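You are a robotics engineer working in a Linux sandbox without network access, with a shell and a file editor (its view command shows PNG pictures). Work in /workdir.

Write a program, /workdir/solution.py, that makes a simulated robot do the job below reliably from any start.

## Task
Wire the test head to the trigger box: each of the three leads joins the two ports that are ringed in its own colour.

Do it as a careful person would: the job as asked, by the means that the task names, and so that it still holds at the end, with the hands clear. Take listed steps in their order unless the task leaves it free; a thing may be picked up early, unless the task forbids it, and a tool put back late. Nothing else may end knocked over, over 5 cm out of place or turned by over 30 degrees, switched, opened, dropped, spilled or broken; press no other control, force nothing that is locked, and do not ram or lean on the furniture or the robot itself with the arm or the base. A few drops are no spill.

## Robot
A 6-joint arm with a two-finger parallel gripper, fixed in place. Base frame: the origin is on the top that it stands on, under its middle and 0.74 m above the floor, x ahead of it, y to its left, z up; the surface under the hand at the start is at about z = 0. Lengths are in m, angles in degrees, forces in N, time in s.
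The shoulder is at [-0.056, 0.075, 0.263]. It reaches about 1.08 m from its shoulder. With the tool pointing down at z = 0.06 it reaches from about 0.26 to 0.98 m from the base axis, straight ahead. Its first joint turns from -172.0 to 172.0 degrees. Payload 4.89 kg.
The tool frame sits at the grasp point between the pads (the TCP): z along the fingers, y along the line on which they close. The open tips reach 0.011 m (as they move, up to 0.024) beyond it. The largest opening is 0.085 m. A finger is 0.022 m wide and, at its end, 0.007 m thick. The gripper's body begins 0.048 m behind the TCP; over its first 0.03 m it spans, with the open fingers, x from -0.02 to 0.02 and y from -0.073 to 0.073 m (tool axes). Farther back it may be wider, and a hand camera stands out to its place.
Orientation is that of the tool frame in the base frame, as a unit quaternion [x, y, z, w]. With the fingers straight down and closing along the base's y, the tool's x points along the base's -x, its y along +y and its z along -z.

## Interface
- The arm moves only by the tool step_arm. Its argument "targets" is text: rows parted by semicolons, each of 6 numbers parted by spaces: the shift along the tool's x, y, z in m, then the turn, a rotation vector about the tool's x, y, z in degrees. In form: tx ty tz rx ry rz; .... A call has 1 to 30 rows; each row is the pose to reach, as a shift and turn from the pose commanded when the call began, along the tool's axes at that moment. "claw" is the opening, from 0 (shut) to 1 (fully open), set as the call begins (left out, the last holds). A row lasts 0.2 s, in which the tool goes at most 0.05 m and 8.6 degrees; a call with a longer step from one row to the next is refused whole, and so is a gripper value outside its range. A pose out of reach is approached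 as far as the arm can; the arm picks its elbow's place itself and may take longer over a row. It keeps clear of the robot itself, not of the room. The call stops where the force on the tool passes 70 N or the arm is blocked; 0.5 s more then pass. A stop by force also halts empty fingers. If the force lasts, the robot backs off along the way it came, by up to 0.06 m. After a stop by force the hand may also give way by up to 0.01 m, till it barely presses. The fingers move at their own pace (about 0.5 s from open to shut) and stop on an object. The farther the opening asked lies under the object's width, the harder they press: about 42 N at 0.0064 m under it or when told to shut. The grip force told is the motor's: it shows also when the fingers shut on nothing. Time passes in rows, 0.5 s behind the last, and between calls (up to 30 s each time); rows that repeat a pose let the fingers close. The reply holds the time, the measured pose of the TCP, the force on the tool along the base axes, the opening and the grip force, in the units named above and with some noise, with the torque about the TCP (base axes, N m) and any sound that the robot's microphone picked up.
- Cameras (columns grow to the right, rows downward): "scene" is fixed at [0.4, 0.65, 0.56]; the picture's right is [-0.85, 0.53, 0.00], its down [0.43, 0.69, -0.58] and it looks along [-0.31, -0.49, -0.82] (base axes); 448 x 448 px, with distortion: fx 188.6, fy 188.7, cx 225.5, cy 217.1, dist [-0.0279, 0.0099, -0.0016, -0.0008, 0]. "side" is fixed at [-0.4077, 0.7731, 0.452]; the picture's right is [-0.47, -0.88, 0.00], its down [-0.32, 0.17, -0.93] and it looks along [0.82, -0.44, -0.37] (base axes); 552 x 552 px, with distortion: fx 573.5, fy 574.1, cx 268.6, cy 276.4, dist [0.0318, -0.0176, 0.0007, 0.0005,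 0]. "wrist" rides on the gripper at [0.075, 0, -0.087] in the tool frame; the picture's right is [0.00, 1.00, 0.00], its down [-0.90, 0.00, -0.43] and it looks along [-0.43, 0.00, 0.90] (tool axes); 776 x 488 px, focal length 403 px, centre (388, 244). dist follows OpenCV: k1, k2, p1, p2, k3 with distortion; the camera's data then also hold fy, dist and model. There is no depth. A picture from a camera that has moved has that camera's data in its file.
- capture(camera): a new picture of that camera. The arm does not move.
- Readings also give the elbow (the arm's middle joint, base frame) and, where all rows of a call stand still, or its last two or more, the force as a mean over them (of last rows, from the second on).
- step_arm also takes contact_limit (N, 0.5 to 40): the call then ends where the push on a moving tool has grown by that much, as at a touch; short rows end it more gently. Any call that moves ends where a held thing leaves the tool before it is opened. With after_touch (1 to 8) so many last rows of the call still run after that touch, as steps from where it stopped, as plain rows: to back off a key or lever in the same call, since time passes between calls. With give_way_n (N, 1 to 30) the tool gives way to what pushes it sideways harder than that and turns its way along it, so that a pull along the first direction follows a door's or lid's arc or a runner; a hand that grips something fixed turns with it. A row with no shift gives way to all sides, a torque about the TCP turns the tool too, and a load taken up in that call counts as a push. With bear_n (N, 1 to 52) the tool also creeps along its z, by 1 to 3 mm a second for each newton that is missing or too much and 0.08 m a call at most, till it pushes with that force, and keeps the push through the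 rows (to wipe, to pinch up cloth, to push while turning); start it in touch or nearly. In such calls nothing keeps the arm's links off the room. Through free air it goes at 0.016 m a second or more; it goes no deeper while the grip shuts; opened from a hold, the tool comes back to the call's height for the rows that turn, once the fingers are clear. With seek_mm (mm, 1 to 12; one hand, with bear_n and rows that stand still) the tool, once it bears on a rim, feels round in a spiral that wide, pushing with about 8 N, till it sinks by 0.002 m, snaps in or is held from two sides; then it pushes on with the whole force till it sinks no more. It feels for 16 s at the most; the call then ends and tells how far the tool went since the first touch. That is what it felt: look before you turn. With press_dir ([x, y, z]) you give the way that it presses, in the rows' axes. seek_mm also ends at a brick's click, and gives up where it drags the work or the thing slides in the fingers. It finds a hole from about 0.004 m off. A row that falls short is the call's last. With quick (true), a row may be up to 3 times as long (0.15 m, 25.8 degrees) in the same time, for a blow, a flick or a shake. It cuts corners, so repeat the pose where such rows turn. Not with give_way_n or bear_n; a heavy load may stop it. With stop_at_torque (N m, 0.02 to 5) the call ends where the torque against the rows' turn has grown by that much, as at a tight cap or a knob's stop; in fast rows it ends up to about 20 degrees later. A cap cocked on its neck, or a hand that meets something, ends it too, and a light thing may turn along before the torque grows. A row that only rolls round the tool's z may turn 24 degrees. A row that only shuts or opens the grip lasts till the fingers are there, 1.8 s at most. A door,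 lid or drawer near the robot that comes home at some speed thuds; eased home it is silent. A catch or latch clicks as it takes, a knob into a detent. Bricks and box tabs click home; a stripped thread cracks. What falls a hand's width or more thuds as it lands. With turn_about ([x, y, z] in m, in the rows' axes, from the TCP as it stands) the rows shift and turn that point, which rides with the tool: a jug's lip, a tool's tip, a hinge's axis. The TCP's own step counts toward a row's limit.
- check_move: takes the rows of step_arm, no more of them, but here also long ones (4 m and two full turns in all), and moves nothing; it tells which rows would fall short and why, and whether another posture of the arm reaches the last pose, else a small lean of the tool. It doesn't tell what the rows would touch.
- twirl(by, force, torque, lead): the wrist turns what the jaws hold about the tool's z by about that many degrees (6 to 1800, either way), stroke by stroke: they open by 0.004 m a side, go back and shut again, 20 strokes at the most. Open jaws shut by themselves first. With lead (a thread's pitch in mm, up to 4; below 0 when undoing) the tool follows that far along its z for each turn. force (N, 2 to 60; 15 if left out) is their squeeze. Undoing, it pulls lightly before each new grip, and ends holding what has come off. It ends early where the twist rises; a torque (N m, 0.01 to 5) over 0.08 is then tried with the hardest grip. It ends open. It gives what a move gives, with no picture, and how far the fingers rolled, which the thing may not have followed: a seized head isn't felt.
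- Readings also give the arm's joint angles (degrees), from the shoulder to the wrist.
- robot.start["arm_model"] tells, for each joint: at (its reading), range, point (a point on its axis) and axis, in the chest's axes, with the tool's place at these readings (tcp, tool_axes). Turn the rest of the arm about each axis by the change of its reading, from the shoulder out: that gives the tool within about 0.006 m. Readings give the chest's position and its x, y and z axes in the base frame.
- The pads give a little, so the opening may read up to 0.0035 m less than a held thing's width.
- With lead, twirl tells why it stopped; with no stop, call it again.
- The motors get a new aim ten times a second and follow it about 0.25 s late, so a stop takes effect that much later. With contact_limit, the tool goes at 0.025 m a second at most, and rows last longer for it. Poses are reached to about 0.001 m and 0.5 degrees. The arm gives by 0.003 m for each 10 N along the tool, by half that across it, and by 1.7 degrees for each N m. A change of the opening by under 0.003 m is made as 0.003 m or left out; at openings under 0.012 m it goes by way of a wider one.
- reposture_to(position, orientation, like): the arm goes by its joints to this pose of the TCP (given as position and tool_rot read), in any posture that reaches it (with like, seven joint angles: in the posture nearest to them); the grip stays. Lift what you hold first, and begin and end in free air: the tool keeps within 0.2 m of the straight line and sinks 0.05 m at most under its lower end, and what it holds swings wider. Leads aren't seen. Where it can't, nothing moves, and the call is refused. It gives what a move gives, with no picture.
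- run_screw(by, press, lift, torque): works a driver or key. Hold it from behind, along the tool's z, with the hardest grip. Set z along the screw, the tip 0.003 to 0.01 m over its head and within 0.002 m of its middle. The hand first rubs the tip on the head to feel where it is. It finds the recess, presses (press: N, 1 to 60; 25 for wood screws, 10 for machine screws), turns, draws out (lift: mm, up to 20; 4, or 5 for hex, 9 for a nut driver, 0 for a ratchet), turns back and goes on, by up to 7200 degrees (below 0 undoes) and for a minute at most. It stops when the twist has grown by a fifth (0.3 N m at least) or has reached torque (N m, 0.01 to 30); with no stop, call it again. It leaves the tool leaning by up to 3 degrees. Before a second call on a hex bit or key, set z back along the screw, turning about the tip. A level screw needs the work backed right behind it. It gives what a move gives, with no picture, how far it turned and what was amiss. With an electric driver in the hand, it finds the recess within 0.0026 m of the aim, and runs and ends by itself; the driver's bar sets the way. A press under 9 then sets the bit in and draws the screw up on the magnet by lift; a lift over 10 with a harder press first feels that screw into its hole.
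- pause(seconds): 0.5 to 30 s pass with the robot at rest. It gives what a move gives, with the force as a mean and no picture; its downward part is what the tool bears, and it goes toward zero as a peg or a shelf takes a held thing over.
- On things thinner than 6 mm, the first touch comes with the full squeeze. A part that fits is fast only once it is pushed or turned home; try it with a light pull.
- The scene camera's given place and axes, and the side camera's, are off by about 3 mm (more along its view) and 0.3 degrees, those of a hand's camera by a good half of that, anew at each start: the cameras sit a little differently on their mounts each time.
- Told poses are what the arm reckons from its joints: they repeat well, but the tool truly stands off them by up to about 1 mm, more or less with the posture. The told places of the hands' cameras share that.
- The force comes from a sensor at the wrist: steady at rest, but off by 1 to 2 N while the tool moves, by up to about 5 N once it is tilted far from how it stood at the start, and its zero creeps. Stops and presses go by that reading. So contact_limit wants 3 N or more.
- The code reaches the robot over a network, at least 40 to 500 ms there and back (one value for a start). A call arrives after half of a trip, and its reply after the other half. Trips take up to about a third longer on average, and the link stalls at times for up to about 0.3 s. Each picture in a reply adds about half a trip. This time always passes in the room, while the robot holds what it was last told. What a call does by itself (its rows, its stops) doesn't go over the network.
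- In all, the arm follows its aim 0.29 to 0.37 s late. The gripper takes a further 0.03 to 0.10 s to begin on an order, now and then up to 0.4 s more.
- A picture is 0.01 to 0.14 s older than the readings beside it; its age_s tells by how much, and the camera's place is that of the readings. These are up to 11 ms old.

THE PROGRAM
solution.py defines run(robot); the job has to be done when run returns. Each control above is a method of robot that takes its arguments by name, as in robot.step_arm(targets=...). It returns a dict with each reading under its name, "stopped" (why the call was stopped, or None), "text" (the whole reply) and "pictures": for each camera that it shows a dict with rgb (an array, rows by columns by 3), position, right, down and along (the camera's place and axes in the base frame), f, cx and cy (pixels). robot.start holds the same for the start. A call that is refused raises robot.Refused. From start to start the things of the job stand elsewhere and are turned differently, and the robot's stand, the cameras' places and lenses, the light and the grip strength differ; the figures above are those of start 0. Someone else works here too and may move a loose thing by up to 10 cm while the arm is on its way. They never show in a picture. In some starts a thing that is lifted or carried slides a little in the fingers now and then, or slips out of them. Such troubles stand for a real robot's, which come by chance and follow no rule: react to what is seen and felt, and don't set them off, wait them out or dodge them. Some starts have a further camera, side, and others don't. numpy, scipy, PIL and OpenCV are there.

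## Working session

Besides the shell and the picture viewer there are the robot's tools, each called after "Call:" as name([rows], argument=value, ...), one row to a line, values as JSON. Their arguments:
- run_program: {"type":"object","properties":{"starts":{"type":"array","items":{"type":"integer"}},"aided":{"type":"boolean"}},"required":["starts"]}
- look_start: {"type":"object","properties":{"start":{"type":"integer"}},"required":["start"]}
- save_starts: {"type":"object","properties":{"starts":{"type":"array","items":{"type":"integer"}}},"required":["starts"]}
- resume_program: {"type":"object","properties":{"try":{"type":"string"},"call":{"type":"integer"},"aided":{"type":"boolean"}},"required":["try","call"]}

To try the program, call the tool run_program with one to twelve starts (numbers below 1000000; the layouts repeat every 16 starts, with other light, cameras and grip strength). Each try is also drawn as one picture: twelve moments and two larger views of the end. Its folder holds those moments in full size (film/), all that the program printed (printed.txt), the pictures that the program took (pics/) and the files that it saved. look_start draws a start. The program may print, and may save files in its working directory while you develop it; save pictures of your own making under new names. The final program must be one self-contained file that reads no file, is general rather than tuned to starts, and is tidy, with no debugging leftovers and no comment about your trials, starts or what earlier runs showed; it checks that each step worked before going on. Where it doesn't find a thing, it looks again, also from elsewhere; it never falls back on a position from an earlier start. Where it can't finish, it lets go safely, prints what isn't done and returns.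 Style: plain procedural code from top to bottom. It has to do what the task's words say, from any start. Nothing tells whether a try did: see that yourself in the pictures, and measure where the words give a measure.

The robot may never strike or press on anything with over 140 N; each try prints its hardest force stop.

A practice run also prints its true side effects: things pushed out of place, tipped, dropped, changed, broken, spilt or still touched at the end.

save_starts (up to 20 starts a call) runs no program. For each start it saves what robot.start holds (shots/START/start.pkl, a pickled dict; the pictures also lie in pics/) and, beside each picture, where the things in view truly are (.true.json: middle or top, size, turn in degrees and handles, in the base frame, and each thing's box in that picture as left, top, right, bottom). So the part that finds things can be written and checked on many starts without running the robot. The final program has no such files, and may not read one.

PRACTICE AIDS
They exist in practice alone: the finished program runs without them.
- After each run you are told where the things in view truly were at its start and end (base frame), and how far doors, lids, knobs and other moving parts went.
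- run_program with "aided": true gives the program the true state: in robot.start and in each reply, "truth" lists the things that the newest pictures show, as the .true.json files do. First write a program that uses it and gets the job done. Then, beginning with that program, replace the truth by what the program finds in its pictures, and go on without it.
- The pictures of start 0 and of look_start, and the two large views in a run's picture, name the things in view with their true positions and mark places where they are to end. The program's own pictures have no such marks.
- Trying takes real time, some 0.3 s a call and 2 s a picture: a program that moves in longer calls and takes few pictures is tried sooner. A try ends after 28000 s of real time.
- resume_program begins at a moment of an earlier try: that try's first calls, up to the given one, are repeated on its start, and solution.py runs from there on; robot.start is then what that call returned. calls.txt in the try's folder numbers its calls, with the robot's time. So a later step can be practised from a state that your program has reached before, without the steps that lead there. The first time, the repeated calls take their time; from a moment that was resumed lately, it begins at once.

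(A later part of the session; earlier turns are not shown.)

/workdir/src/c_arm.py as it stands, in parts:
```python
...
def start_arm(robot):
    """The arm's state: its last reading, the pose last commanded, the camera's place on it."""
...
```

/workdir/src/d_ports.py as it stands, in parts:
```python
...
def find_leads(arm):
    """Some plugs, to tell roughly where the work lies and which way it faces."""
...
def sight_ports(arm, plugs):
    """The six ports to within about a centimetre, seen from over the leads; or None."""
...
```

```bash
cd /workdir && ls && ls src runs && cat src/a_head.py src/b_see.py
```

```text
base.py
geo.py
lib.py
mont.py
pics
runs
shots
solution.py
src
start0
t_cal.py
t_col.py
t_start.py
t_zoom.py
v
runs:
002_start0
004_start0
005_start0
006_start0
006_start14
006_start23
006_start29
006_start4
006_start8
007_start0
007_start22
007_start7
007_start8

src:
a_head.py
b_see.py
c_arm.py
d_ports.py
dev_cal.py
dev_ports.py
"""Wire the test head to the trigger box.

The hand camera finds the six ringed ports and the six plugs. Each plug is taken by
its sides, measured in the fingers, pressed into its port and checked there.
Lengths are in m, angles in degrees, forces in N.
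"""
import itertools
from types import SimpleNamespace

import cv2
import numpy as np
from scipy.optimize import least_squares
from scipy.spatial.transform import Rotation

COLOURS = ('red', 'green', 'yellow')
UP = np.array([0.0, 0.0, 1.0])

# A plug: a rounded body with a metal nose ahead and a cone behind, where the cord leaves.
BODY_LENGTH, BODY_WIDTH, BODY_HEIGHT = 0.030, 0.016, 0.015
BODY_ROUNDING = {'red': 0.004, 'green': 0.002, 'yellow': 0.002}
NOSE_LENGTH = 0.012
CONE_LENGTH, CONE_RADII = 0.011, (0.005, 0.003)
CORD_RADIUS = 0.0025

# A port: the middle line of its ring, and the ring's width.
RING_RADIUS, RING_WIDTH = 0.01485, 0.0045
CASE_ABOVE_PORT = 0.038         # how far the housings rise above their ports, with a margin

# The hand.
FULL_OPENING = 0.085
WORK_OPENING = 0.029            # straddles a plug and keeps clear of its neighbours
TIP_REACH = 0.0245              # of the nearly shut fingers, beyond the TCP
PAD_HALF_WIDTH = 0.011
GRIP_SETBACK = 0.003            # the pads' middle lies this far behind the body's middle
TRAVEL_HEIGHT = 0.13            # of the TCP: the fingertips pass over housings and leads

TOUCH_FORCE = 6
PRESS_FORCE = 28
SEATED_GAP = 0.0017             # at most this much shows between a seated plug and the face


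# ---------------------------------------------------------------- geometry

def unit(vectors):
    return vectors / np.maximum(np.linalg.norm(vectors, axis=-1, keepdims=True), 1e-12)


def direction(yaw):
    return np.array([np.cos(np.radians(yaw)), np.sin(np.radians(yaw)), 0.0])


def yaw_of(vector):
    return np.degrees(np.arctan2(vector[1], vector[0]))


def wrap(angle):
    return (angle + 180.0) % 360.0 - 180.0


def level_axes(yaw, pitch=0.0):
    """Axes with x along the yaw, raised by the pitch, y to the left and z upward."""
    return Rotation.from_euler('ZY', [yaw, -pitch], degrees=True).as_matrix()


def hand_axes(yaw, lean=0.0):
    """Tool axes: fingers down, camera looking along the yaw, wrist leaning back by lean."""
    return level_axes(yaw, lean) @ np.diag([-1.0, 1.0, -1.0])


# ---------------------------------------------------------------- pictures

def make_view(picture):
    """A hand-camera picture with its camera, and for each colour three images.

    maps: the colour's strength, about 0 on the bench and 1 on a lead; cover: how far a pixel
    is covered by that colour; others: how far it is covered by one of the other two.
    """
    rgb = cv2.GaussianBlur(picture['rgb'].astype(np.float32), (0, 0), 0.7)
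    warm = np.log((rgb[..., 0] + 6) / (rgb[..., 1] + 6)) - 0.1
    unblue = np.log((rgb[..., 1] + 6) / (rgb[..., 2] + 6)) - 0.18
    maps = {'red': warm / 0.95, 'green': -warm / 0.9,
            'yellow': (unblue + 0.5 * np.minimum(warm, 0)) / 1.05}
    cover = {colour: np.clip((maps[colour] - 0.3) / 0.5, 0, 1) for colour in COLOURS}
    others = {colour: np.maximum(*[cover[c] for c in COLOURS if c != colour]) for colour in COLOURS}
    axes = np.array([picture['right'], picture['down'], picture['along']], float).T
    return SimpleNamespace(
        rgb=rgb, maps=maps, cover=cover, others=others, eye=np.array(picture['position'], float),
        axes=Rotation.from_matrix(axes).as_matrix(), f=picture['f'],
        centre=np.array([picture['cx'], picture['cy']]) - 0.5)


def project(view, points):
    local = (points - view.eye) @ view.axes
    return view.f * local[..., :2] / np.maximum(local[..., 2:], 1e-3) + view.centre


def rays(view, pixels):
    flat = (np.asarray(pixels, float) - view.centre) / view.f
    return np.concatenate([flat, np.ones_like(flat[..., :1])], -1) @ view.axes.T


def on_plane(view, pixels, point, normal):
    ray = rays(view, pixels)
    return view.eye + ray * ((point - view.eye) @ normal / (ray @ normal))[..., None]


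def pixels_per_metre(view, point):
    return view.f / ((point - view.eye) @ view.axes[:, 2])


def sample(view, image, points):
    """The image's values at a two-dimensional array of points in the room."""
    pixels = project(view, points).astype(np.float32)
    return cv2.remap(image, pixels[..., 0], pixels[..., 1], cv2.INTER_LINEAR)


def patch_of(middle, axes, lengthwise, crosswise):
    """Points 1 mm apart on a rectangle; its sides are given as ranges along the axes."""
    along, across = np.meshgrid(np.arange(*lengthwise, 0.001), np.arange(*crosswise, 0.001))
    return middle + along[..., None] * axes[:, 0] + across[..., None] * axes[:, 1]


# ---------------------------------------------------------------- seeing ports

def spot_rings(view):
    """Coloured rings on a dark ground, as (colour, middle). Their size gives their distance."""
    grey = view.rgb.mean(axis=2)
    rings = []
    for colour in COLOURS:
        strength = cv2.GaussianBlur(view.maps[colour], (0, 0), 0.6)
        for level in (0.2, 0.35, 0.5):
            contours, links = cv2.findContours((strength > level).astype(np.uint8),
                                               cv2.RETR_CCOMP, cv2.CHAIN_APPROX_NONE)
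            for hole, link in zip(contours, links[0] if contours else []):
                if link[3] < 0 or len(hole) < 20:
                    continue
                rim = contours[link[3]]
                middle, size, _ = cv2.fitEllipse(rim)
                hole_middle, hole_size, _ = cv2.fitEllipse(hole)
                roundness = cv2.contourArea(rim) / (np.pi / 4 * size[0] * size[1] + 1e-6)
                if not (0.55 < max(hole_size) / max(size) < 0.9 and abs(roundness - 1) < 0.06
                        and np.linalg.norm(np.subtract(middle, hole_middle)) < 0.08 * max(size)):
                    continue
                inside = cv2.drawContours(np.zeros(grey.shape, np.uint8), [hole], 0, 1, -1)
                if np.median(grey[inside > 0]) > 0.75 * np.percentile(grey, 75):
                    continue
                ray = unit(rays(view, middle))
                edges = [unit(rays(view, outline[:, 0])) for outline in (rim, hole)]
                spread = np.mean([np.percentile(np.arccos(edge @ ray), 97) for edge in edges])
                point = view.eye + ray * RING_RADIUS / np.tan(spread)
                known = any(c == colour and unit(p - view.eye) @ ray > np.cos(spread)
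                            for c, p in rings)
                if 0.0 < point[2] < 0.13 and not known:
                    rings.append((colour, point))
    return rings


def measure_ring(view, colour, middle, facing):
    """The exact middle of a ring on an upright face, or None if too little of it shows."""
    red, green, blue = np.moveaxis(view.rgb, 2, 0)
    tint = {'red': red - green, 'green': green - red, 'yellow': green - blue}[colour]
    normal = direction(facing)
    turns = np.linspace(0, 2 * np.pi, 60, endpoint=False)[:, None]
    spokes = np.cos(turns) * direction(facing + 90) + np.sin(turns) * UP
    radii = RING_RADIUS + np.linspace(-1.4, 1.4, 57) * RING_WIDTH
    for _ in range(4):
        profiles = sample(view, tint, middle + spokes[:, None] * radii[:, None])
        profiles = profiles - np.percentile(profiles, 20, axis=1, keepdims=True)
        peaks = np.percentile(profiles, 85, axis=1, keepdims=True)
        band = np.clip((profiles / np.maximum(peaks, 1) - 0.3) / 0.4, 0, 1)
        widths = band.sum(axis=1) * (radii[1] - radii[0])
        good = (peaks[:, 0] > 0.4 * np.median(peaks)) & (abs(widths / RING_WIDTH - 1) < 0.3)
        if good.sum() < 30:
            return None
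        band_radii = band[good] @ radii / band[good].sum(axis=1)
        pixels = project(view, middle + spokes[good] * band_radii[:, None])

        def misfit(point):
            offsets = on_plane(view, pixels, point, normal) - point
            return (np.linalg.norm(offsets, axis=1) - RING_RADIUS) * 1000

        fit = least_squares(misfit, middle, loss='soft_l1', f_scale=0.1, x_scale=0.001)
        middle = fit.x
    return middle if np.median(abs(fit.fun)) < 0.3 else None


# ---------------------------------------------------------------- seeing plugs

def plug_parts(colour):
    """Corner points of body, cone and a piece of cord, in the plug's axes (x toward the nose)."""
    rounding = BODY_ROUNDING[colour]
    outward = unit(np.array(list(itertools.product((-1, -0.4, -0.01, 0.01, 0.4, 1), repeat=3))))
    half = np.array([BODY_LENGTH, BODY_WIDTH, BODY_HEIGHT]) / 2
    body = np.sign(outward) * (half - rounding) + rounding * outward
    turns = np.linspace(0, 2 * np.pi, 16, endpoint=False)

    def circle(x, radius):
        return np.c_[np.full(len(turns), x), radius * np.cos(turns), radius * np.sin(turns)]

    back, end = -half[0], -half[0] - CONE_LENGTH
    return (body, np.r_[circle(back, CONE_RADII[0]), circle(end, CONE_RADII[1])],
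            np.r_[circle(end, CORD_RADIUS), circle(end - 0.012, CORD_RADIUS)])


PLUG_PARTS = {colour: plug_parts(colour) for colour in COLOURS}


def make_plug(colour, middle, yaw, pitch=0.0):
    return SimpleNamespace(colour=colour, middle=np.array(middle, float), yaw=yaw, pitch=pitch)


def plug_outlines(view, plug):
    axes = level_axes(plug.yaw, plug.pitch)
    outlines = []
    for part in PLUG_PARTS[plug.colour]:
        pixels = project(view, plug.middle + part @ axes.T)
        outlines.append(pixels[cv2.convexHull(pixels.astype(np.float32), returnPoints=False)[:, 0]])
    return outlines


def distance_outside(outlines, pixels):
    """How far each pixel lies outside the union of convex outlines (negative inside)."""
    distances = []
    for outline in outlines:
        sides = np.roll(outline, -1, axis=0) - outline
        normals = unit(np.c_[sides[:, 1], -sides[:, 0]])
        distances.append((pixels @ normals.T - (normals * outline).sum(axis=1)).max(axis=1))
    return np.min(distances, axis=0)


def pixels_around(view, plug, margin):
    """Pixels near the plug that no other lead hides: places, cover and distance outside it."""
    outlines = plug_outlines(view, plug)
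    corners = np.vstack(outlines[:2])
    size = view.rgb.shape[1::-1]
    low = np.clip(corners.min(axis=0) - margin, 0, size).astype(int)
    high = np.clip(corners.max(axis=0) + margin + 1, 0, size).astype(int)
    rows, columns = np.mgrid[low[1]:high[1], low[0]:high[0]].reshape(2, -1)
    hidden = cv2.dilate(view.others[plug.colour], np.ones((3, 3))) > 0.3
    pixels = np.c_[columns, rows]
    pixels = pixels[~hidden[rows, columns] & (distance_outside(outlines[:2], pixels) < margin)]
    return pixels, view.cover[plug.colour][pixels[:, 1], pixels[:, 0]], distance_outside(outlines, pixels)


def fit_plug(views, plug, doubts):
    """Fit the plug's outline to the views.

    doubts: how far off it may be along itself, sideways, in height, in yaw and in pitch.
    """
    axes = level_axes(plug.yaw)
    doubts = np.r_[doubts, 0.4]

    def moved(steps):
        change = steps * doubts
        return make_plug(plug.colour, plug.middle + axes @ change[:3],
                         plug.yaw + change[3], plug.pitch + change[4])

    steps = np.zeros(6)
    for softness in (2.5, 1.0, 0.7):
        bands = []
        for view in views:
            pixels, seen, outside = pixels_around(view, moved(steps), 4 * softness + 1)
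            near = abs(outside) < 4 * softness + 1
            bands.append((view, pixels[near], seen[near]))

        def misfit(trial):
            errors = [trial]
            for view, pixels, seen in bands:
                outside = distance_outside(plug_outlines(view, moved(trial)), pixels)
                edge = np.tanh((trial[5] * doubts[5] - outside) / (2 * softness))
                errors.append(0.5 + 0.5 * edge - seen)
            return np.concatenate(errors)

        def slopes(trial):
            return np.array([misfit(trial + step) - misfit(trial - step)
                             for step in 0.01 * np.eye(6)]).T / 0.02

        steps = least_squares(misfit, steps, slopes, method='lm', max_nfev=8, xtol=1e-3).x
    return moved(steps)


def plug_match(view, plug):
    """How well the view shows a plug there: near 1 if it does, under 0.6 if not."""
    scale = pixels_per_metre(view, plug.middle)
    if scale <= 0:
        return 0.0
    _, seen, outside = pixels_around(view, plug, 0.005 * scale + 1)
    inner, outer = outside < -0.5, outside > 0.001 * scale + 0.5
    if inner.sum() < 0.35 * BODY_LENGTH * BODY_WIDTH * scale ** 2 or not outer.any():
        return 0.0
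    return seen[inner].mean() - 2 * seen[outer].mean()


def turn_plug_to_fit(view, colour, middle):
    """The best of all yaws, and of all shifts by up to 15 mm, for a plug near that place."""
    scale = pixels_per_metre(view, middle)
    reach, slack = int(0.05 * scale), int(0.015 * scale)
    centre = project(view, middle)
    evidence = 2 * view.cover[colour] - 1 + 0.9 * view.others[colour]
    side = 2 * (reach + slack) + 1
    patch = cv2.getRectSubPix(evidence, (side, side), tuple(centre))
    trials = []
    for yaw in range(0, 360, 15):
        shape = np.zeros((2 * reach + 1, 2 * reach + 1), np.uint8)
        for outline in plug_outlines(view, make_plug(colour, middle, yaw)):
            cv2.fillConvexPoly(shape, np.round(outline - centre + reach).astype(np.int32), 1)
        scores = cv2.matchTemplate(patch, shape.astype(np.float32), cv2.TM_CCORR)
        _, score, _, place = cv2.minMaxLoc(scores)
        trials.append((score, yaw, place))
    _, yaw, place = max(trials)
    return make_plug(colour, on_plane(view, centre + place - slack, middle, UP), yaw)


def has_cord(view, plug):
    """Whether a cord of its colour leads away from the plug, as far as the view shows."""
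    fan = np.array([direction(plug.yaw + 180 + turn) for turn in np.arange(-35, 35.1, 0.5)])
    arcs = plug.middle + np.arange(0.032, 0.08, 0.004)[:, None, None] * fan
    shown = sample(view, np.ones_like(view.maps[plug.colour]), arcs).min(axis=1) > 0.5
    own = sample(view, view.maps[plug.colour], arcs).max(axis=1) > 0.35
    crossed = sample(view, view.others[plug.colour], arcs).max(axis=1) > 0.3
    return (own | crossed | ~shown).all() and (own | ~shown).mean() > 0.4


def spot_plugs(view, around, reach, colours=COLOURS):
    """The plugs that lie on the bench within reach of a place, the clearest first."""
    cell = 0.002
    line = np.arange(-reach, reach, cell)
    grid = np.stack(np.meshgrid(around[0] + line, around[1] + line, [BODY_HEIGHT / 2]), -1)[:, :, 0]
    disc = cv2.getStructuringElement(cv2.MORPH_ELLIPSE, (9, 9)).astype(np.float32)
    plugs = []
    for colour in colours:
        ground = sample(view, view.cover[colour], grid)
        density = cv2.filter2D(ground, -1, disc / disc.sum())
        slabs = cv2.morphologyEx(cv2.blur(ground, (21, 21)), cv2.MORPH_DILATE, np.ones((15, 15))) > 0.8
        density[slabs] = 0
        for _ in range(16):
            _, peak, _, (column, row) = cv2.minMaxLoc(density)
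            if peak < 0.5:
                break
            cv2.circle(density, (column, row), 12, 0, -1)
            plug = turn_plug_to_fit(view, colour, grid[row, column])
            if plug_match(view, plug) < 0.3 or not has_cord(view, plug):
                continue
            plug = fit_plug([view], plug, (0.005, 0.005, 0.0005, 10, 0.5))
            plug.match = plug_match(view, plug)
            if plug.match > 0.6:
                plugs.append(plug)
    return distinct(plugs)


def distinct(plugs):
    """The plugs, clearest first, without second sightings of the same one."""
    kept = []
    for plug in sorted(plugs, key=lambda p: -p.match):
        if not any(p.colour == plug.colour and np.linalg.norm(p.middle - plug.middle) < 0.025
                   for p in kept):
            kept.append(plug)
    return kept
```

```bash
cd /workdir && cat src/c_arm.py src/d_ports.py src/dev_cal.py src/dev_ports.py; cat geo.py mont.py t_cal.py t_start.py
```

```text
# ---------------------------------------------------------------- moving the arm

def take_reading(arm, reply):
    arm.reply = reply
    arm.position = np.array(reply['position'], float)
    arm.axes = Rotation.from_quat(reply['tool_rot']).as_matrix()


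def start_arm(robot):
    """The arm's state: its last reading, the pose last commanded, the camera's place on it."""
    arm = SimpleNamespace(robot=robot)
    take_reading(arm, robot.start)
    arm.aim, arm.aim_axes = arm.position, arm.axes
    arm.camera = (np.array(robot.start['pictures']['wrist']['position']) - arm.position) @ arm.axes
    return arm


def send(arm, rows, **options):
    """Run the rows, and keep track of the commanded pose. True if the arm got there."""
    targets = '; '.join(' '.join(f'{value:.5f}' for value in row) for row in rows)
    take_reading(arm, arm.robot.step_arm(targets=targets, **options))
    arm.aim = arm.aim + arm.aim_axes @ rows[-1][:3]
    arm.aim_axes = arm.aim_axes @ Rotation.from_rotvec(rows[-1][3:], degrees=True).as_matrix()
    shortfall = np.linalg.norm(arm.aim - arm.position)
    if arm.reply['stopped'] or shortfall > 0.003:
        arm.aim, arm.aim_axes = arm.position, arm.axes
    return not arm.reply['stopped'] and shortfall < 0.005


def move(arm, position, axes=None, speed=0.2, **options):
    """Go straight to a pose and come to rest there. False if something stopped the arm."""
    axes = arm.aim_axes if axes is None else axes
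    while True:
        shift = (position - arm.aim) @ arm.aim_axes
        turn = Rotation.from_matrix(arm.aim_axes.T @ axes).as_rotvec(degrees=True)
        count = int(max(np.linalg.norm(shift) / (0.2 * speed), np.linalg.norm(turn) / 7)) + 1
        rows = [np.r_[shift, turn] * (i + 1) / count for i in range(min(count, 29))]
        if not send(arm, rows + rows[-1:], **options):
            return False
        if count <= 29:
            return True


def feel_way_to(arm, position, axes=None):
    """Go slowly, and stop at a touch."""
    return move(arm, position, axes, speed=0.025, contact_limit=TOUCH_FORCE)


def set_opening(arm, opening):
    send(arm, [np.zeros(6)] * 2, claw=opening / FULL_OPENING)
    return arm.reply['opening']


def rise(arm, height=TRAVEL_HEIGHT):
    """Draw the hand back along its fingers, up to that height."""
    if arm.aim[2] > height - 0.005:
        return True
    back = -arm.aim_axes[:, 2]
    return move(arm, arm.aim + back * (height - arm.aim[2]) / back[2], speed=0.1)


def travel(arm, position, axes, **options):
    """Go to a pose by way of a height at which nothing on the bench is in the way."""
    rise(arm)
    if position[2] >= TRAVEL_HEIGHT:
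        return move(arm, position, axes, **options)
    above = position + UP * (TRAVEL_HEIGHT - position[2])
    return move(arm, above, axes, **options) and move(arm, position, speed=0.1)


def look(arm):
    return make_view(arm.robot.capture(camera='wrist')['pictures']['wrist'])


def look_at(arm, target, yaw, height, slant, lean=0.0, opening=FULL_OPENING):
    """Look at a place from that high above it, the line of sight slanting along the yaw."""
    axes = hand_axes(yaw, lean)
    eye = target + height * (UP - np.tan(np.radians(slant)) * direction(yaw))
    travel(arm, eye - axes @ arm.camera, axes, claw=opening / FULL_OPENING)
    return look(arm)


# ---------------------------------------------------------------- finding the ports

def find_leads(arm):
    """Some plugs, to tell roughly where the work lies and which way it faces."""
    view = make_view(arm.robot.start['pictures']['wrist'])
    plugs = spot_plugs(view, view.eye, 0.7)
    bearing = yaw_of(arm.position)
    for turn in (0, -35, 35, -70, 70, -105, 105, -140, 140):
        if len(plugs) >= 3:
            break
        if abs(bearing + turn) < 100:
            rise(arm, 0.36)
            place = 0.6 * direction(bearing + turn)
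            view = look_at(arm, place, bearing + turn, height=0.47, slant=28, lean=10)
            plugs = distinct(plugs + spot_plugs(view, place, 0.6))
    return plugs


def row_facing(points, rough):
    """The yaw that looks square at a row of points, on the side of the rough yaw."""
    flat = np.array(points)[:, :2]
    across = np.linalg.svd(flat - flat.mean(axis=0))[2][1]
    return yaw_of(across * np.sign(across @ direction(rough)[:2]))


def pair_rings(rings, facing):
    """Ports from two rings of each colour: the left one is on one unit, the right on the other."""
    left = direction(facing + 90)
    ports = []
    for colour in COLOURS:
        pair = sorted((p for c, p in rings if c == colour), key=lambda p: -p @ left)
        if len(pair) != 2:
            return None
        ports += [SimpleNamespace(colour=colour, middle=middle, facing=facing, side=side, filled=False)
                  for side, middle in enumerate(pair)]
    return sorted(ports, key=lambda port: -port.middle @ left)


def sight_ports(arm, plugs):
    """The six ports to within about a centimetre, seen from over the leads; or None."""
    rings = []
    for shift, turn in ((0, 0), (0, 0), (0.12, 0), (-0.12, 0), (0, 35), (0, -35), (0.22, 0), (-0.22, 0)):
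        facing = yaw_of(sum(direction(plug.yaw) for plug in plugs))
        place = np.mean([plug.middle for plug in plugs], axis=0) + 0.09 * direction(facing)
        if len(rings) >= 3:
            facing = row_facing([p for _, p in rings], facing)
            place += direction(facing) * ((rings[0][1] - place) @ direction(facing))
        place = place + shift * direction(facing + 90) + 0.04 * UP
        rise(arm, 0.31)
        view = look_at(arm, place, facing + turn, height=0.30, slant=43, lean=25)
        seen = spot_rings(view)
        rings = seen + [(colour, point) for colour, point in rings if not any(
            c == colour and np.linalg.norm(p - point) < 0.07 for c, p in seen)]
        for candidates in (seen, rings):
            if len(candidates) == 6:
                ports = pair_rings(candidates, row_facing([p for _, p in candidates], facing))
                if ports:
                    return ports
        plugs = distinct(plugs + spot_plugs(view, place, 0.45))
    return None


def view_port(arm, port, shift=0.0):
    """Look at a port from close by, with the hand turned as it is when it plugs in."""
    place = port.middle + level_axes(port.facing) @ [-0.045, shift, 0.045]
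    if arm.aim[2] < place[2] + 0.005 and np.linalg.norm(place - arm.aim) < 0.2:
        move(arm, place, hand_axes(port.facing), claw=0.7)
    else:
        travel(arm, place, hand_axes(port.facing), claw=0.7)
    return look(arm)


def measure_ports(arm, ports):
    """Make the ports' places and facings exact. False if one of them can't be measured."""
    for port in ports:
        for shift in (0.0, 0.01, -0.01):
            port.view = view_port(arm, port, shift)
            guesses = [p for c, p in spot_rings(port.view)
                       if c == port.colour and np.linalg.norm(p - port.middle) < 0.035]
            middle = measure_ring(port.view, port.colour, (guesses + [port.middle])[0], port.facing)
            if middle is not None:
                port.middle = middle
                break
        else:
            return False
    for side in (0, 1):
        row = [port for port in ports if port.side == side]
        for _ in range(2):
            facing = row_facing([port.middle for port in row], row[0].facing)
            for port in row:
                middle = measure_ring(port.view, port.colour, port.middle, facing)
                port.middle, port.facing = port.middle if middle is None else middle, facing
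    return True


def find_ports(arm):
    plugs = find_leads(arm)
    for _ in range(2 if plugs else 0):
        ports = sight_ports(arm, plugs)
        if ports and measure_ports(arm, ports):
            return ports
    return None


def run(robot):
    import pickle
    np.set_printoptions(precision=4, suppress=True)
    arm = start_arm(robot)
    plugs = find_leads(arm)
    ports = sight_ports(arm, plugs)
    port = ports[2]
    facing = round(port.facing / 90) * 90
    log = []
    def shot(tag):
        r = robot.capture(camera='wrist'); log.append((tag, r['pictures']['wrist'], r['truth'], arm.reply))
    rise(arm)
    for d in ([-0.05, 0, 0.05], [-0.05, 0, 0.13], [-0.10, 0.0, 0.13], [-0.02, 0, 0.1], [-0.12, 0.0, 0.22], [-0.05, 0.012, 0.05]):
        move(arm, port.middle + level_axes(facing) @ d, hand_axes(facing)); shot('ring')
    for plug in plugs[:3]:
        travel(arm, plug.middle * [1, 1, 0] + 0.05 * direction(plug.yaw) + 0.13 * UP, hand_axes(plug.yaw), claw=0.34); shot('A')
        travel(arm, plug.middle * [1, 1, 0] - 0.003 * direction(plug.yaw) + 0.043 * UP, hand_axes(plug.yaw)); shot('C')
    rise(arm)
    pickle.dump((log, port.colour, port.middle, facing, [vars(p) for p in plugs[:3]]), open('log.pkl', 'wb'))
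def run(robot):
    import pickle
    np.set_printoptions(precision=4, suppress=True)
    arm = start_arm(robot)
    plugs = find_leads(arm)
    print(len(plugs), 'plugs', arm.reply['t'])
    ports = sight_ports(arm, plugs)
    rough = [p.middle.copy() for p in ports]
    print('sighted', arm.reply['t'], ports[0].facing)
    print(measure_ports(arm, ports))
    for p, r in zip(ports, rough): print(p.colour, p.side, p.middle, round(p.facing, 2), (r - p.middle) * 1000)
    rise(arm)
import numpy as np, cv2, pickle, json
from scipy.spatial.transform import Rotation as Rot
def axes(c):
    M = np.array([c['right'], c['down'], c['along']], float).T
    u, _, vt = np.linalg.svd(M); return u @ vt
def proj(c, P):
    q = (np.asarray(P, float) - c['position']) @ axes(c)
    return np.stack([c['f'] * q[..., 0] / q[..., 2] + c['cx'] - .5, c['f'] * q[..., 1] / q[..., 2] + c['cy'] - .5], -1)
def ray(c, uv):
    uv = np.asarray(uv, float)
    d = np.stack([(uv[..., 0] - c['cx'] + .5) / c['f'], (uv[..., 1] - c['cy'] + .5) / c['f'], np.ones(uv.shape[:-1])], -1) @ axes(c).T
    return d
def onplane(c, uv, n, k):
    d = ray(c, uv); n = np.array(n, float)
    t = (k - np.dot(c['position'], n)) / (d @ n)
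    return c['position'] + d * t[..., None]
def tri(obs):
    A = np.zeros((3, 3)); b = np.zeros(3)
    for c, uv in obs:
        d = ray(c, uv); d /= np.linalg.norm(d); M = np.eye(3) - np.outer(d, d); A += M; b += M @ c['position']
    X = np.linalg.solve(A, b)
    return X, [np.round(proj(c, X) - uv, 1) for c, uv in obs]
def load(p):
    c = json.load(open(p + '.json')); c = {k: (np.array(v) if isinstance(v, list) else v) for k, v in c.items()}
    c['rgb'] = cv2.imread(p + '.png')[:, :, ::-1].copy(); return c
def rect(c, o, ex, ey, w, h, res=0.0001):
    a, b = np.meshgrid(np.arange(-w/2, w/2, res), np.arange(-h/2, h/2, res))
    P = np.array(o) + a[..., None] * np.array(ex) + b[..., None] * np.array(ey)
    uv = proj(c, P).astype(np.float32)
    return cv2.remap(c['rgb'], uv[..., 0], uv[..., 1], cv2.INTER_CUBIC)
def grid(im, n=50):
    im = im.copy(); h, w = im.shape[:2]
    for i in range((w // 2) % n, w, n): im[::4, i] = 255
    for i in range((h // 2) % n, h, n): im[i, ::4] = 255
    return im
import glob
def wrist(run):
    return [load(f[:-4]) for f in sorted(glob.glob(f'runs/{run}/pics/*_wrist.png'))]
import sys, cv2, numpy as np
out, cols, sc = sys.argv[1], int(sys.argv[2]), float(sys.argv[3])
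ims = []
for f in sys.argv[4:]:
    im = cv2.imread(f); im = cv2.resize(im, None, fx=sc, fy=sc, interpolation=cv2.INTER_AREA if sc < 1 else cv2.INTER_CUBIC)
    cv2.putText(im, f.split('/')[-1][:12], (5, 15), 0, 0.5, (255, 255, 255), 1); ims.append(im)
h = max(i.shape[0] for i in ims); w = max(i.shape[1] for i in ims)
ims = [cv2.copyMakeBorder(i, 0, h - i.shape[0], 0, w - i.shape[1], cv2.BORDER_CONSTANT) for i in ims]
while len(ims) % cols: ims.append(np.zeros_like(ims[0]))
cv2.imwrite(out, np.vstack([np.hstack(ims[i:i + cols]) for i in range(0, len(ims), cols)]))
import pickle, lib
from lib import *
np.set_printoptions(precision=2,suppress=True,linewidth=200)
for s in (0,8,7,22):
    log,col,mid,facing,plugs=pickle.load(open(f'runs/007_start{s}/log.pkl','rb'))
    print('start',s)
    for tag,pic,truth,rep in log:
        if tag!='ring': continue
        v=make_view(pic); g=[p for c,p in spot_rings(v) if c==col and np.linalg.norm(p-mid)<0.03]
        m=measure_ring(v,col,(g+[mid])[0],facing)
        print('  ring',None if m is None else (m@level_axes(facing)*1000, (m-v.eye)@level_axes(facing)*1000))
    L=[l for l in log if l[0]!='ring']
    for i,p in enumerate(plugs):
        A,C=make_view(L[2*i][1]),make_view(L[2*i+1][1])
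        t=[t for t in L[2*i][2] if t['name']==p['colour']+' plug' and np.linalg.norm(t['centre']-p['middle'])<0.02]
        if not t: continue
        t=t[0]; ty=t['yaw']+90; tm=np.array(t['centre'])+direction(ty)*(0.001 if p['colour']=='red' else -0.0005); tm[2]=0.0075
        q=make_plug(p['colour'],p['middle'],p['yaw'])
        q=fit_plug([A],q,(0.005,0.005,0.0001,10,0.1))
        for name,vs in (('A',[A]),('C',[C]),('AC',[A,C])):
            r=fit_plug(vs,q,(0.005,0.005,0.005,5,5 if name=='AC' else 0.02))
            print('  ',p['colour'],name,(r.middle-tm)@level_axes(ty)*1000,'yaw %.1f pitch %.1f'%(wrap(r.yaw-ty),r.pitch),'tilt',t['tilt'],'match %.2f'%plug_match(vs[-1],r))
import pickle, json, time, sys
from lib import *
np.set_printoptions(precision=3,suppress=True,linewidth=200)
for s in range(32):
    d=pickle.load(open(f'shots/{s}/start.pkl','rb')); v=make_view(d['pictures']['wrist'])
    T=[t for t in json.load(open(f'shots/{s}/pics/000_wrist.true.json'))['things'] if 'plug' in t['name']]
    t0=time.time(); P=spot_plugs(v,v.eye,0.7); t1=time.time(); R=spot_rings(v)
    out=[]
    for p in P:
        c=[t for t in T if t['name'].startswith(p.colour) and np.linalg.norm(t['centre']-p.middle)<0.02]
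        if c: out.append(f"{p.colour[0]}:{np.linalg.norm(c[0]['centre']-p.middle)*1000:.0f}mm,{wrap(p.yaw-c[0]['yaw']-90):.0f},{p.match:.2f}")
        else: out.append(f'FALSE {p.colour} {p.middle} {p.match:.2f}')
    print(s,f'{t1-t0:.1f}s',len(T),' '.join(out),'| rings',' '.join(f'{c[0]}{p[2]:.3f}' for c,p in R))
```

```bash
cd /workdir && cat runs/006_start4/printed.txt; cat runs/006_start4/calls.txt | cut -c1-260; ls runs/006_start4 runs/006_start4/pics; cat runs/004_start0/calls.txt | cut -c1-200 | head -40; ls runs/007_start0
```

```text
5 plugs 15.6
sighted 19.2 -1.6260109737437505
False
green 0 [0.4703 0.7379 0.0138] -1.63 [0. 0. 0.]
red 0 [0.46   0.6342 0.0328] -1.63 [0. 0. 0.]
yellow 0 [0.4665 0.5582 0.0201] -1.63 [0. 0. 0.]
green 1 [0.4606 0.4354 0.031 ] -1.63 [0. 0. 0.]
yellow 1 [0.4604 0.3773 0.0316] -1.63 [0. 0. 0.]
red 1 [0.4542 0.3179 0.0425] -1.63 [0. 0. 0.]
1 2.9 s step_arm
2 4.7 s step_arm
3 4.8 s capture
4 9.0 s step_arm
5 9.0 s capture
6 15.6 s step_arm
7 15.6 s capture
8 19.2 s step_arm
9 19.3 s capture
10 22.9 s step_arm
11 24.5 s step_arm
12 24.6 s capture
13 25.7 s step_arm
14 25.8 s capture
15 26.9 s step_arm
16 27.0 s capture
17 28.7 s step_arm
runs/006_start4:
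calls.txt
film
film.png
pics
printed.txt
solution.py

runs/006_start4/pics:
000_scene.json
000_scene.png
000_side.json
000_side.png
000_wrist.json
000_wrist.png
003_wrist.json
003_wrist.png
006_wrist.json
006_wrist.png
009_wrist.json
009_wrist.png
011_wrist.json
011_wrist.png
015_wrist.json
015_wrist.png
017_wrist.json
017_wrist.png
019_wrist.json
019_wrist.png
1 2.1 s step_arm
2 3.6 s step_arm
3 3.7 s capture
4 5.7 s step_arm
5 5.7 s capture
6 7.1 s step_arm
7 8.6 s step_arm
8 8.7 s capture
9 9.8 s step_arm
10 9.9 s capture
11 11.3 s step_arm
12 12.6 s step_arm
13 13.9 s step_arm
14 15.2 s step_arm
15 16.5 s step_arm
16 17.8 s step_arm
17 19.1 s step_arm
18 20.4 s step_arm
19 21.7 s step_arm
20 21.8 s capture
21 23.1 s step_arm
22 24.6 s step_arm
23 24.7 s capture
24 26.3 s step_arm
25 26.4 s capture
26 29.1 s step_arm
27 30.6 s step_arm
28 30.7 s capture
29 32.4 s step_arm
30 32.5 s capture
31 33.9 s step_arm
32 35.6 s step_arm
33 35.6 s capture
34 36.8 s step_arm
35 36.9 s capture
36 38.2 s step_arm
37 39.5 s step_arm
38 40.9 s step_arm
39 42.2 s step_arm
40 43.5 s step_arm
calls.txt
film
film.png
log.pkl
pics
printed.txt
solution.py
```

View /workdir/start0/pics/000_wrist.png

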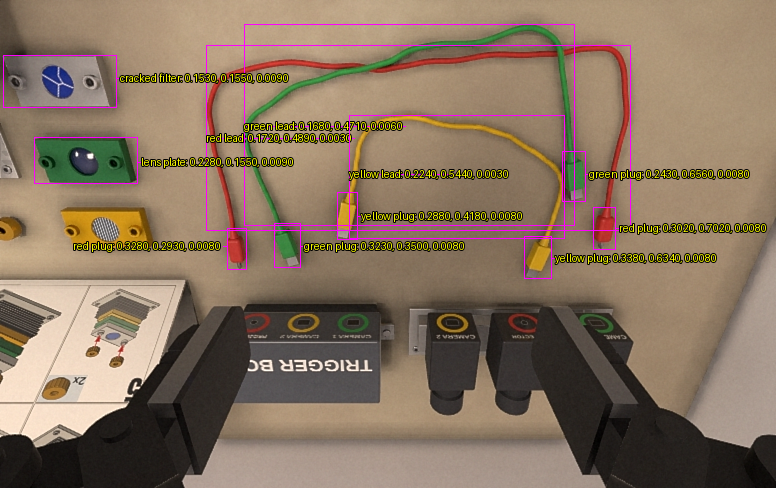

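```bash
cd /workdir && cat > src/dev_dbg.py <<'EOF'
def run(robot):
    np.set_printoptions(precision=4, suppress=True)
    orig = robot.step_arm
    class R:
        start = robot.start
        def step_arm(self, **k):
            r = orig(**k); print(r['text'][:900].replace('\n',' | ')); return r
        def capture(self, **k): return robot.capture(**k)
    arm = start_arm(R())
    print(robot.start['text'])
    print(robot.start['arm_model'])
    plugs = find_leads(arm)
    ports = sight_ports(arm, plugs)
    print(robot.check_move(targets='0 0 0 0 0 -40'))
EOF
cat src/a_head.py src/b_see.py src/c_arm.py src/d_ports.py src/dev_dbg.py > solution.py
```

```text
(no output)
```

Call:
run_program(starts=[4])

```text
start 4: the program ran to its end; ended at 37 s after 18 calls; force stops 0; side effects: none; picture: runs/008_start4/film.png
truly, at the start (base frame, m): red lead middle [0.198, 0.525, 0.005]; red plug middle [0.364, 0.712, 0.008], turned -96.0 degrees; red plug middle [0.324, 0.31, 0.008], turned -94.0 degrees; green lead middle [0.172, 0.407, 0.003]; green plug middle [0.32, 0.537, 0.008], turned -102.0 degrees; green plug middle [0.257, 0.228, 0.008], turned -101.0 degrees; yellow lead middle [0.256, 0.338, 0.003]; yellow plug middle [0.274, 0.48, 0.008], turned -58.0 degrees; yellow plug middle [0.392, 0.292, 0.008], turned -58.0 degrees; projector leaflet middle [0.517, 0.015, 0.133], turned -90.0 degrees; grating plate middle [0.353, 0.155, 0.009], turned -90.0 degrees; rod thumb nut middle [0.353, 0.045, 0.008], turned 90.0 degrees; rod thumb nut middle [0.353, -0.015, 0.008], turned 90.0 degrees; lens plate middle [0.278, 0.155, 0.009], turned -90.0 degrees
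truly, at the end (base frame, m): red lead middle [0.198, 0.525, 0.005]; red plug middle [0.364, 0.712, 0.008], turned -96.0 degrees; red plug middle [0.324, 0.31, 0.008], turned -94.0 degrees; green lead middle [0.172, 0.407, 0.003]; green plug middle [0.32, 0.537, 0.008], turned -102.0 degrees; green plug middle [0.257, 0.228, 0.008], turned -101.0 degrees; yellow lead middle [0.256, 0.338, 0.003]; yellow plug middle [0.274, 0.48, 0.008], turned -58.0 degrees; yellow plug middle [0.392, 0.292, 0.008], turned -58.0 degrees; lens plate middle [0.278, 0.155, 0.009], turned -90.0 degrees; grating plate middle [0.353, 0.155, 0.009], turned -90.0 degrees; cracked filter middle [0.203, 0.155, 0.009], turned -90.0 degrees
st axes: [[1.0, 0.0, 0.0], [0.0, 1.0, 0.0], [0.0, 0.0, 1.0]]
t: 23.9 | position: [0.2842, 0.3188, 0.3964] | tool_rot: [-0.403, 0.911, 0.033, 0.082] | wrist_force: [0.8, 0.4, 0.2] | moment: [-0.07, 0.11, 0.02] | opening: 0.0853 | finger_force: 0.0 | joint angles: [33.3, -23.3, 0.0, 118.5, 105.1, 87.8, -14.2] | elbow: [-0.0842, -0.0859, 0.6531] | out of reach, approached as far as the arm can: row 1 (row 1: the arm would meet the robot's body; short by 0.024 m and 6.0 degrees) | joints allow a turn about the tool's z of: [190.0, -160.0] | chest position: [-0.0001, 0.0, 0.263] | chest axes: [[1.0, 0.0, 0.0], [0.0, 1.0, 0.0], [0.0, 0.0, 1.0]]
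t: 28.4 | position: [0.2842, 0.3188, 0.3964] | tool_rot: [-0.403, 0.911, 0.033, 0.082] | wrist_force: [0.5, 0.3, 0.2] | moment: [-0.06, 0.06, 0.02] | opening: 0.0853 | finger_force: 0.0 | joint angles: [33.3, -23.3, 0.0, 118.5, 105.1, 87.8, -14.3] | elbow: [-0.0842, -0.0859, 0.6531] | out of reach, approached as far as the arm can: row 1 (row 1: the arm would meet the robot's body; short by 0.038 m and 7.0 degrees) | joints allow a turn about the tool's z of: [190.0, -160.0] | chest position: [-0.0001, 0.0, 0.263] | chest axes: [[1.0, 0.0, 0.0], [0.0, 1.0, 0.0], [0.0, 0.0, 1.0]]
t: 32.4 | position: [0.2842, 0.3188, 0.3964] | tool_rot: [-0.403, 0.911, 0.033, 0.082] | wrist_force: [0.8, 0.1, 0.1] | moment: [-0.02, 0.11, 0.02] | opening: 0.0853 | finger_force: 0.0 | joint angles: [33.3, -23.3, 0.0, 118.5, 105.1, 87.8, -14.2] | elbow: [-0.0842, -0.0859, 0.6531] | out of reach, approached as far as the arm can: row 1 (row 1: the arm would meet the robot's body; short by 0.013 m and 6.0 degrees) | joints allow a turn about the tool's z of: [190.0, -160.0] | chest position: [-0.0001, 0.0, 0.263] | chest axes: [[1.0, 0.0, 0.0], [0.0, 1.0, 0.0], [0.0, 0.0, 1.0]]
t: 36.6 | position: [0.2841, 0.3198, 0.3953] | tool_rot: [-0.403, 0.911, 0.033, 0.082] | wrist_force: [1.0, 0.3, 0.1] | moment: [-0.06, 0.14, 0.03] | opening: 0.0853 | finger_force: 0.0 | joint angles: [33.4, -23.1, 0.0, 118.6, 105.3, 87.8, -14.1] | elbow: [-0.0831, -0.0859, 0.654] | out of reach, approached as far as the arm can: row 1 (row 1: the arm would meet the robot's body; short by 0.029 m and 5.0 degrees) | joints allow a turn about the tool's z of: [190.0, -160.0] | chest position: [-0.0001, 0.0, 0.263] | chest axes: [[1.0, 0.0, 0.0], [0.0, 1.0, 0.0], [0.0, 0.0, 1.0]]
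{'stopped': None, 'text': 'every row is in reach', 'every row is in reach': '', 'pictures': {}}
```

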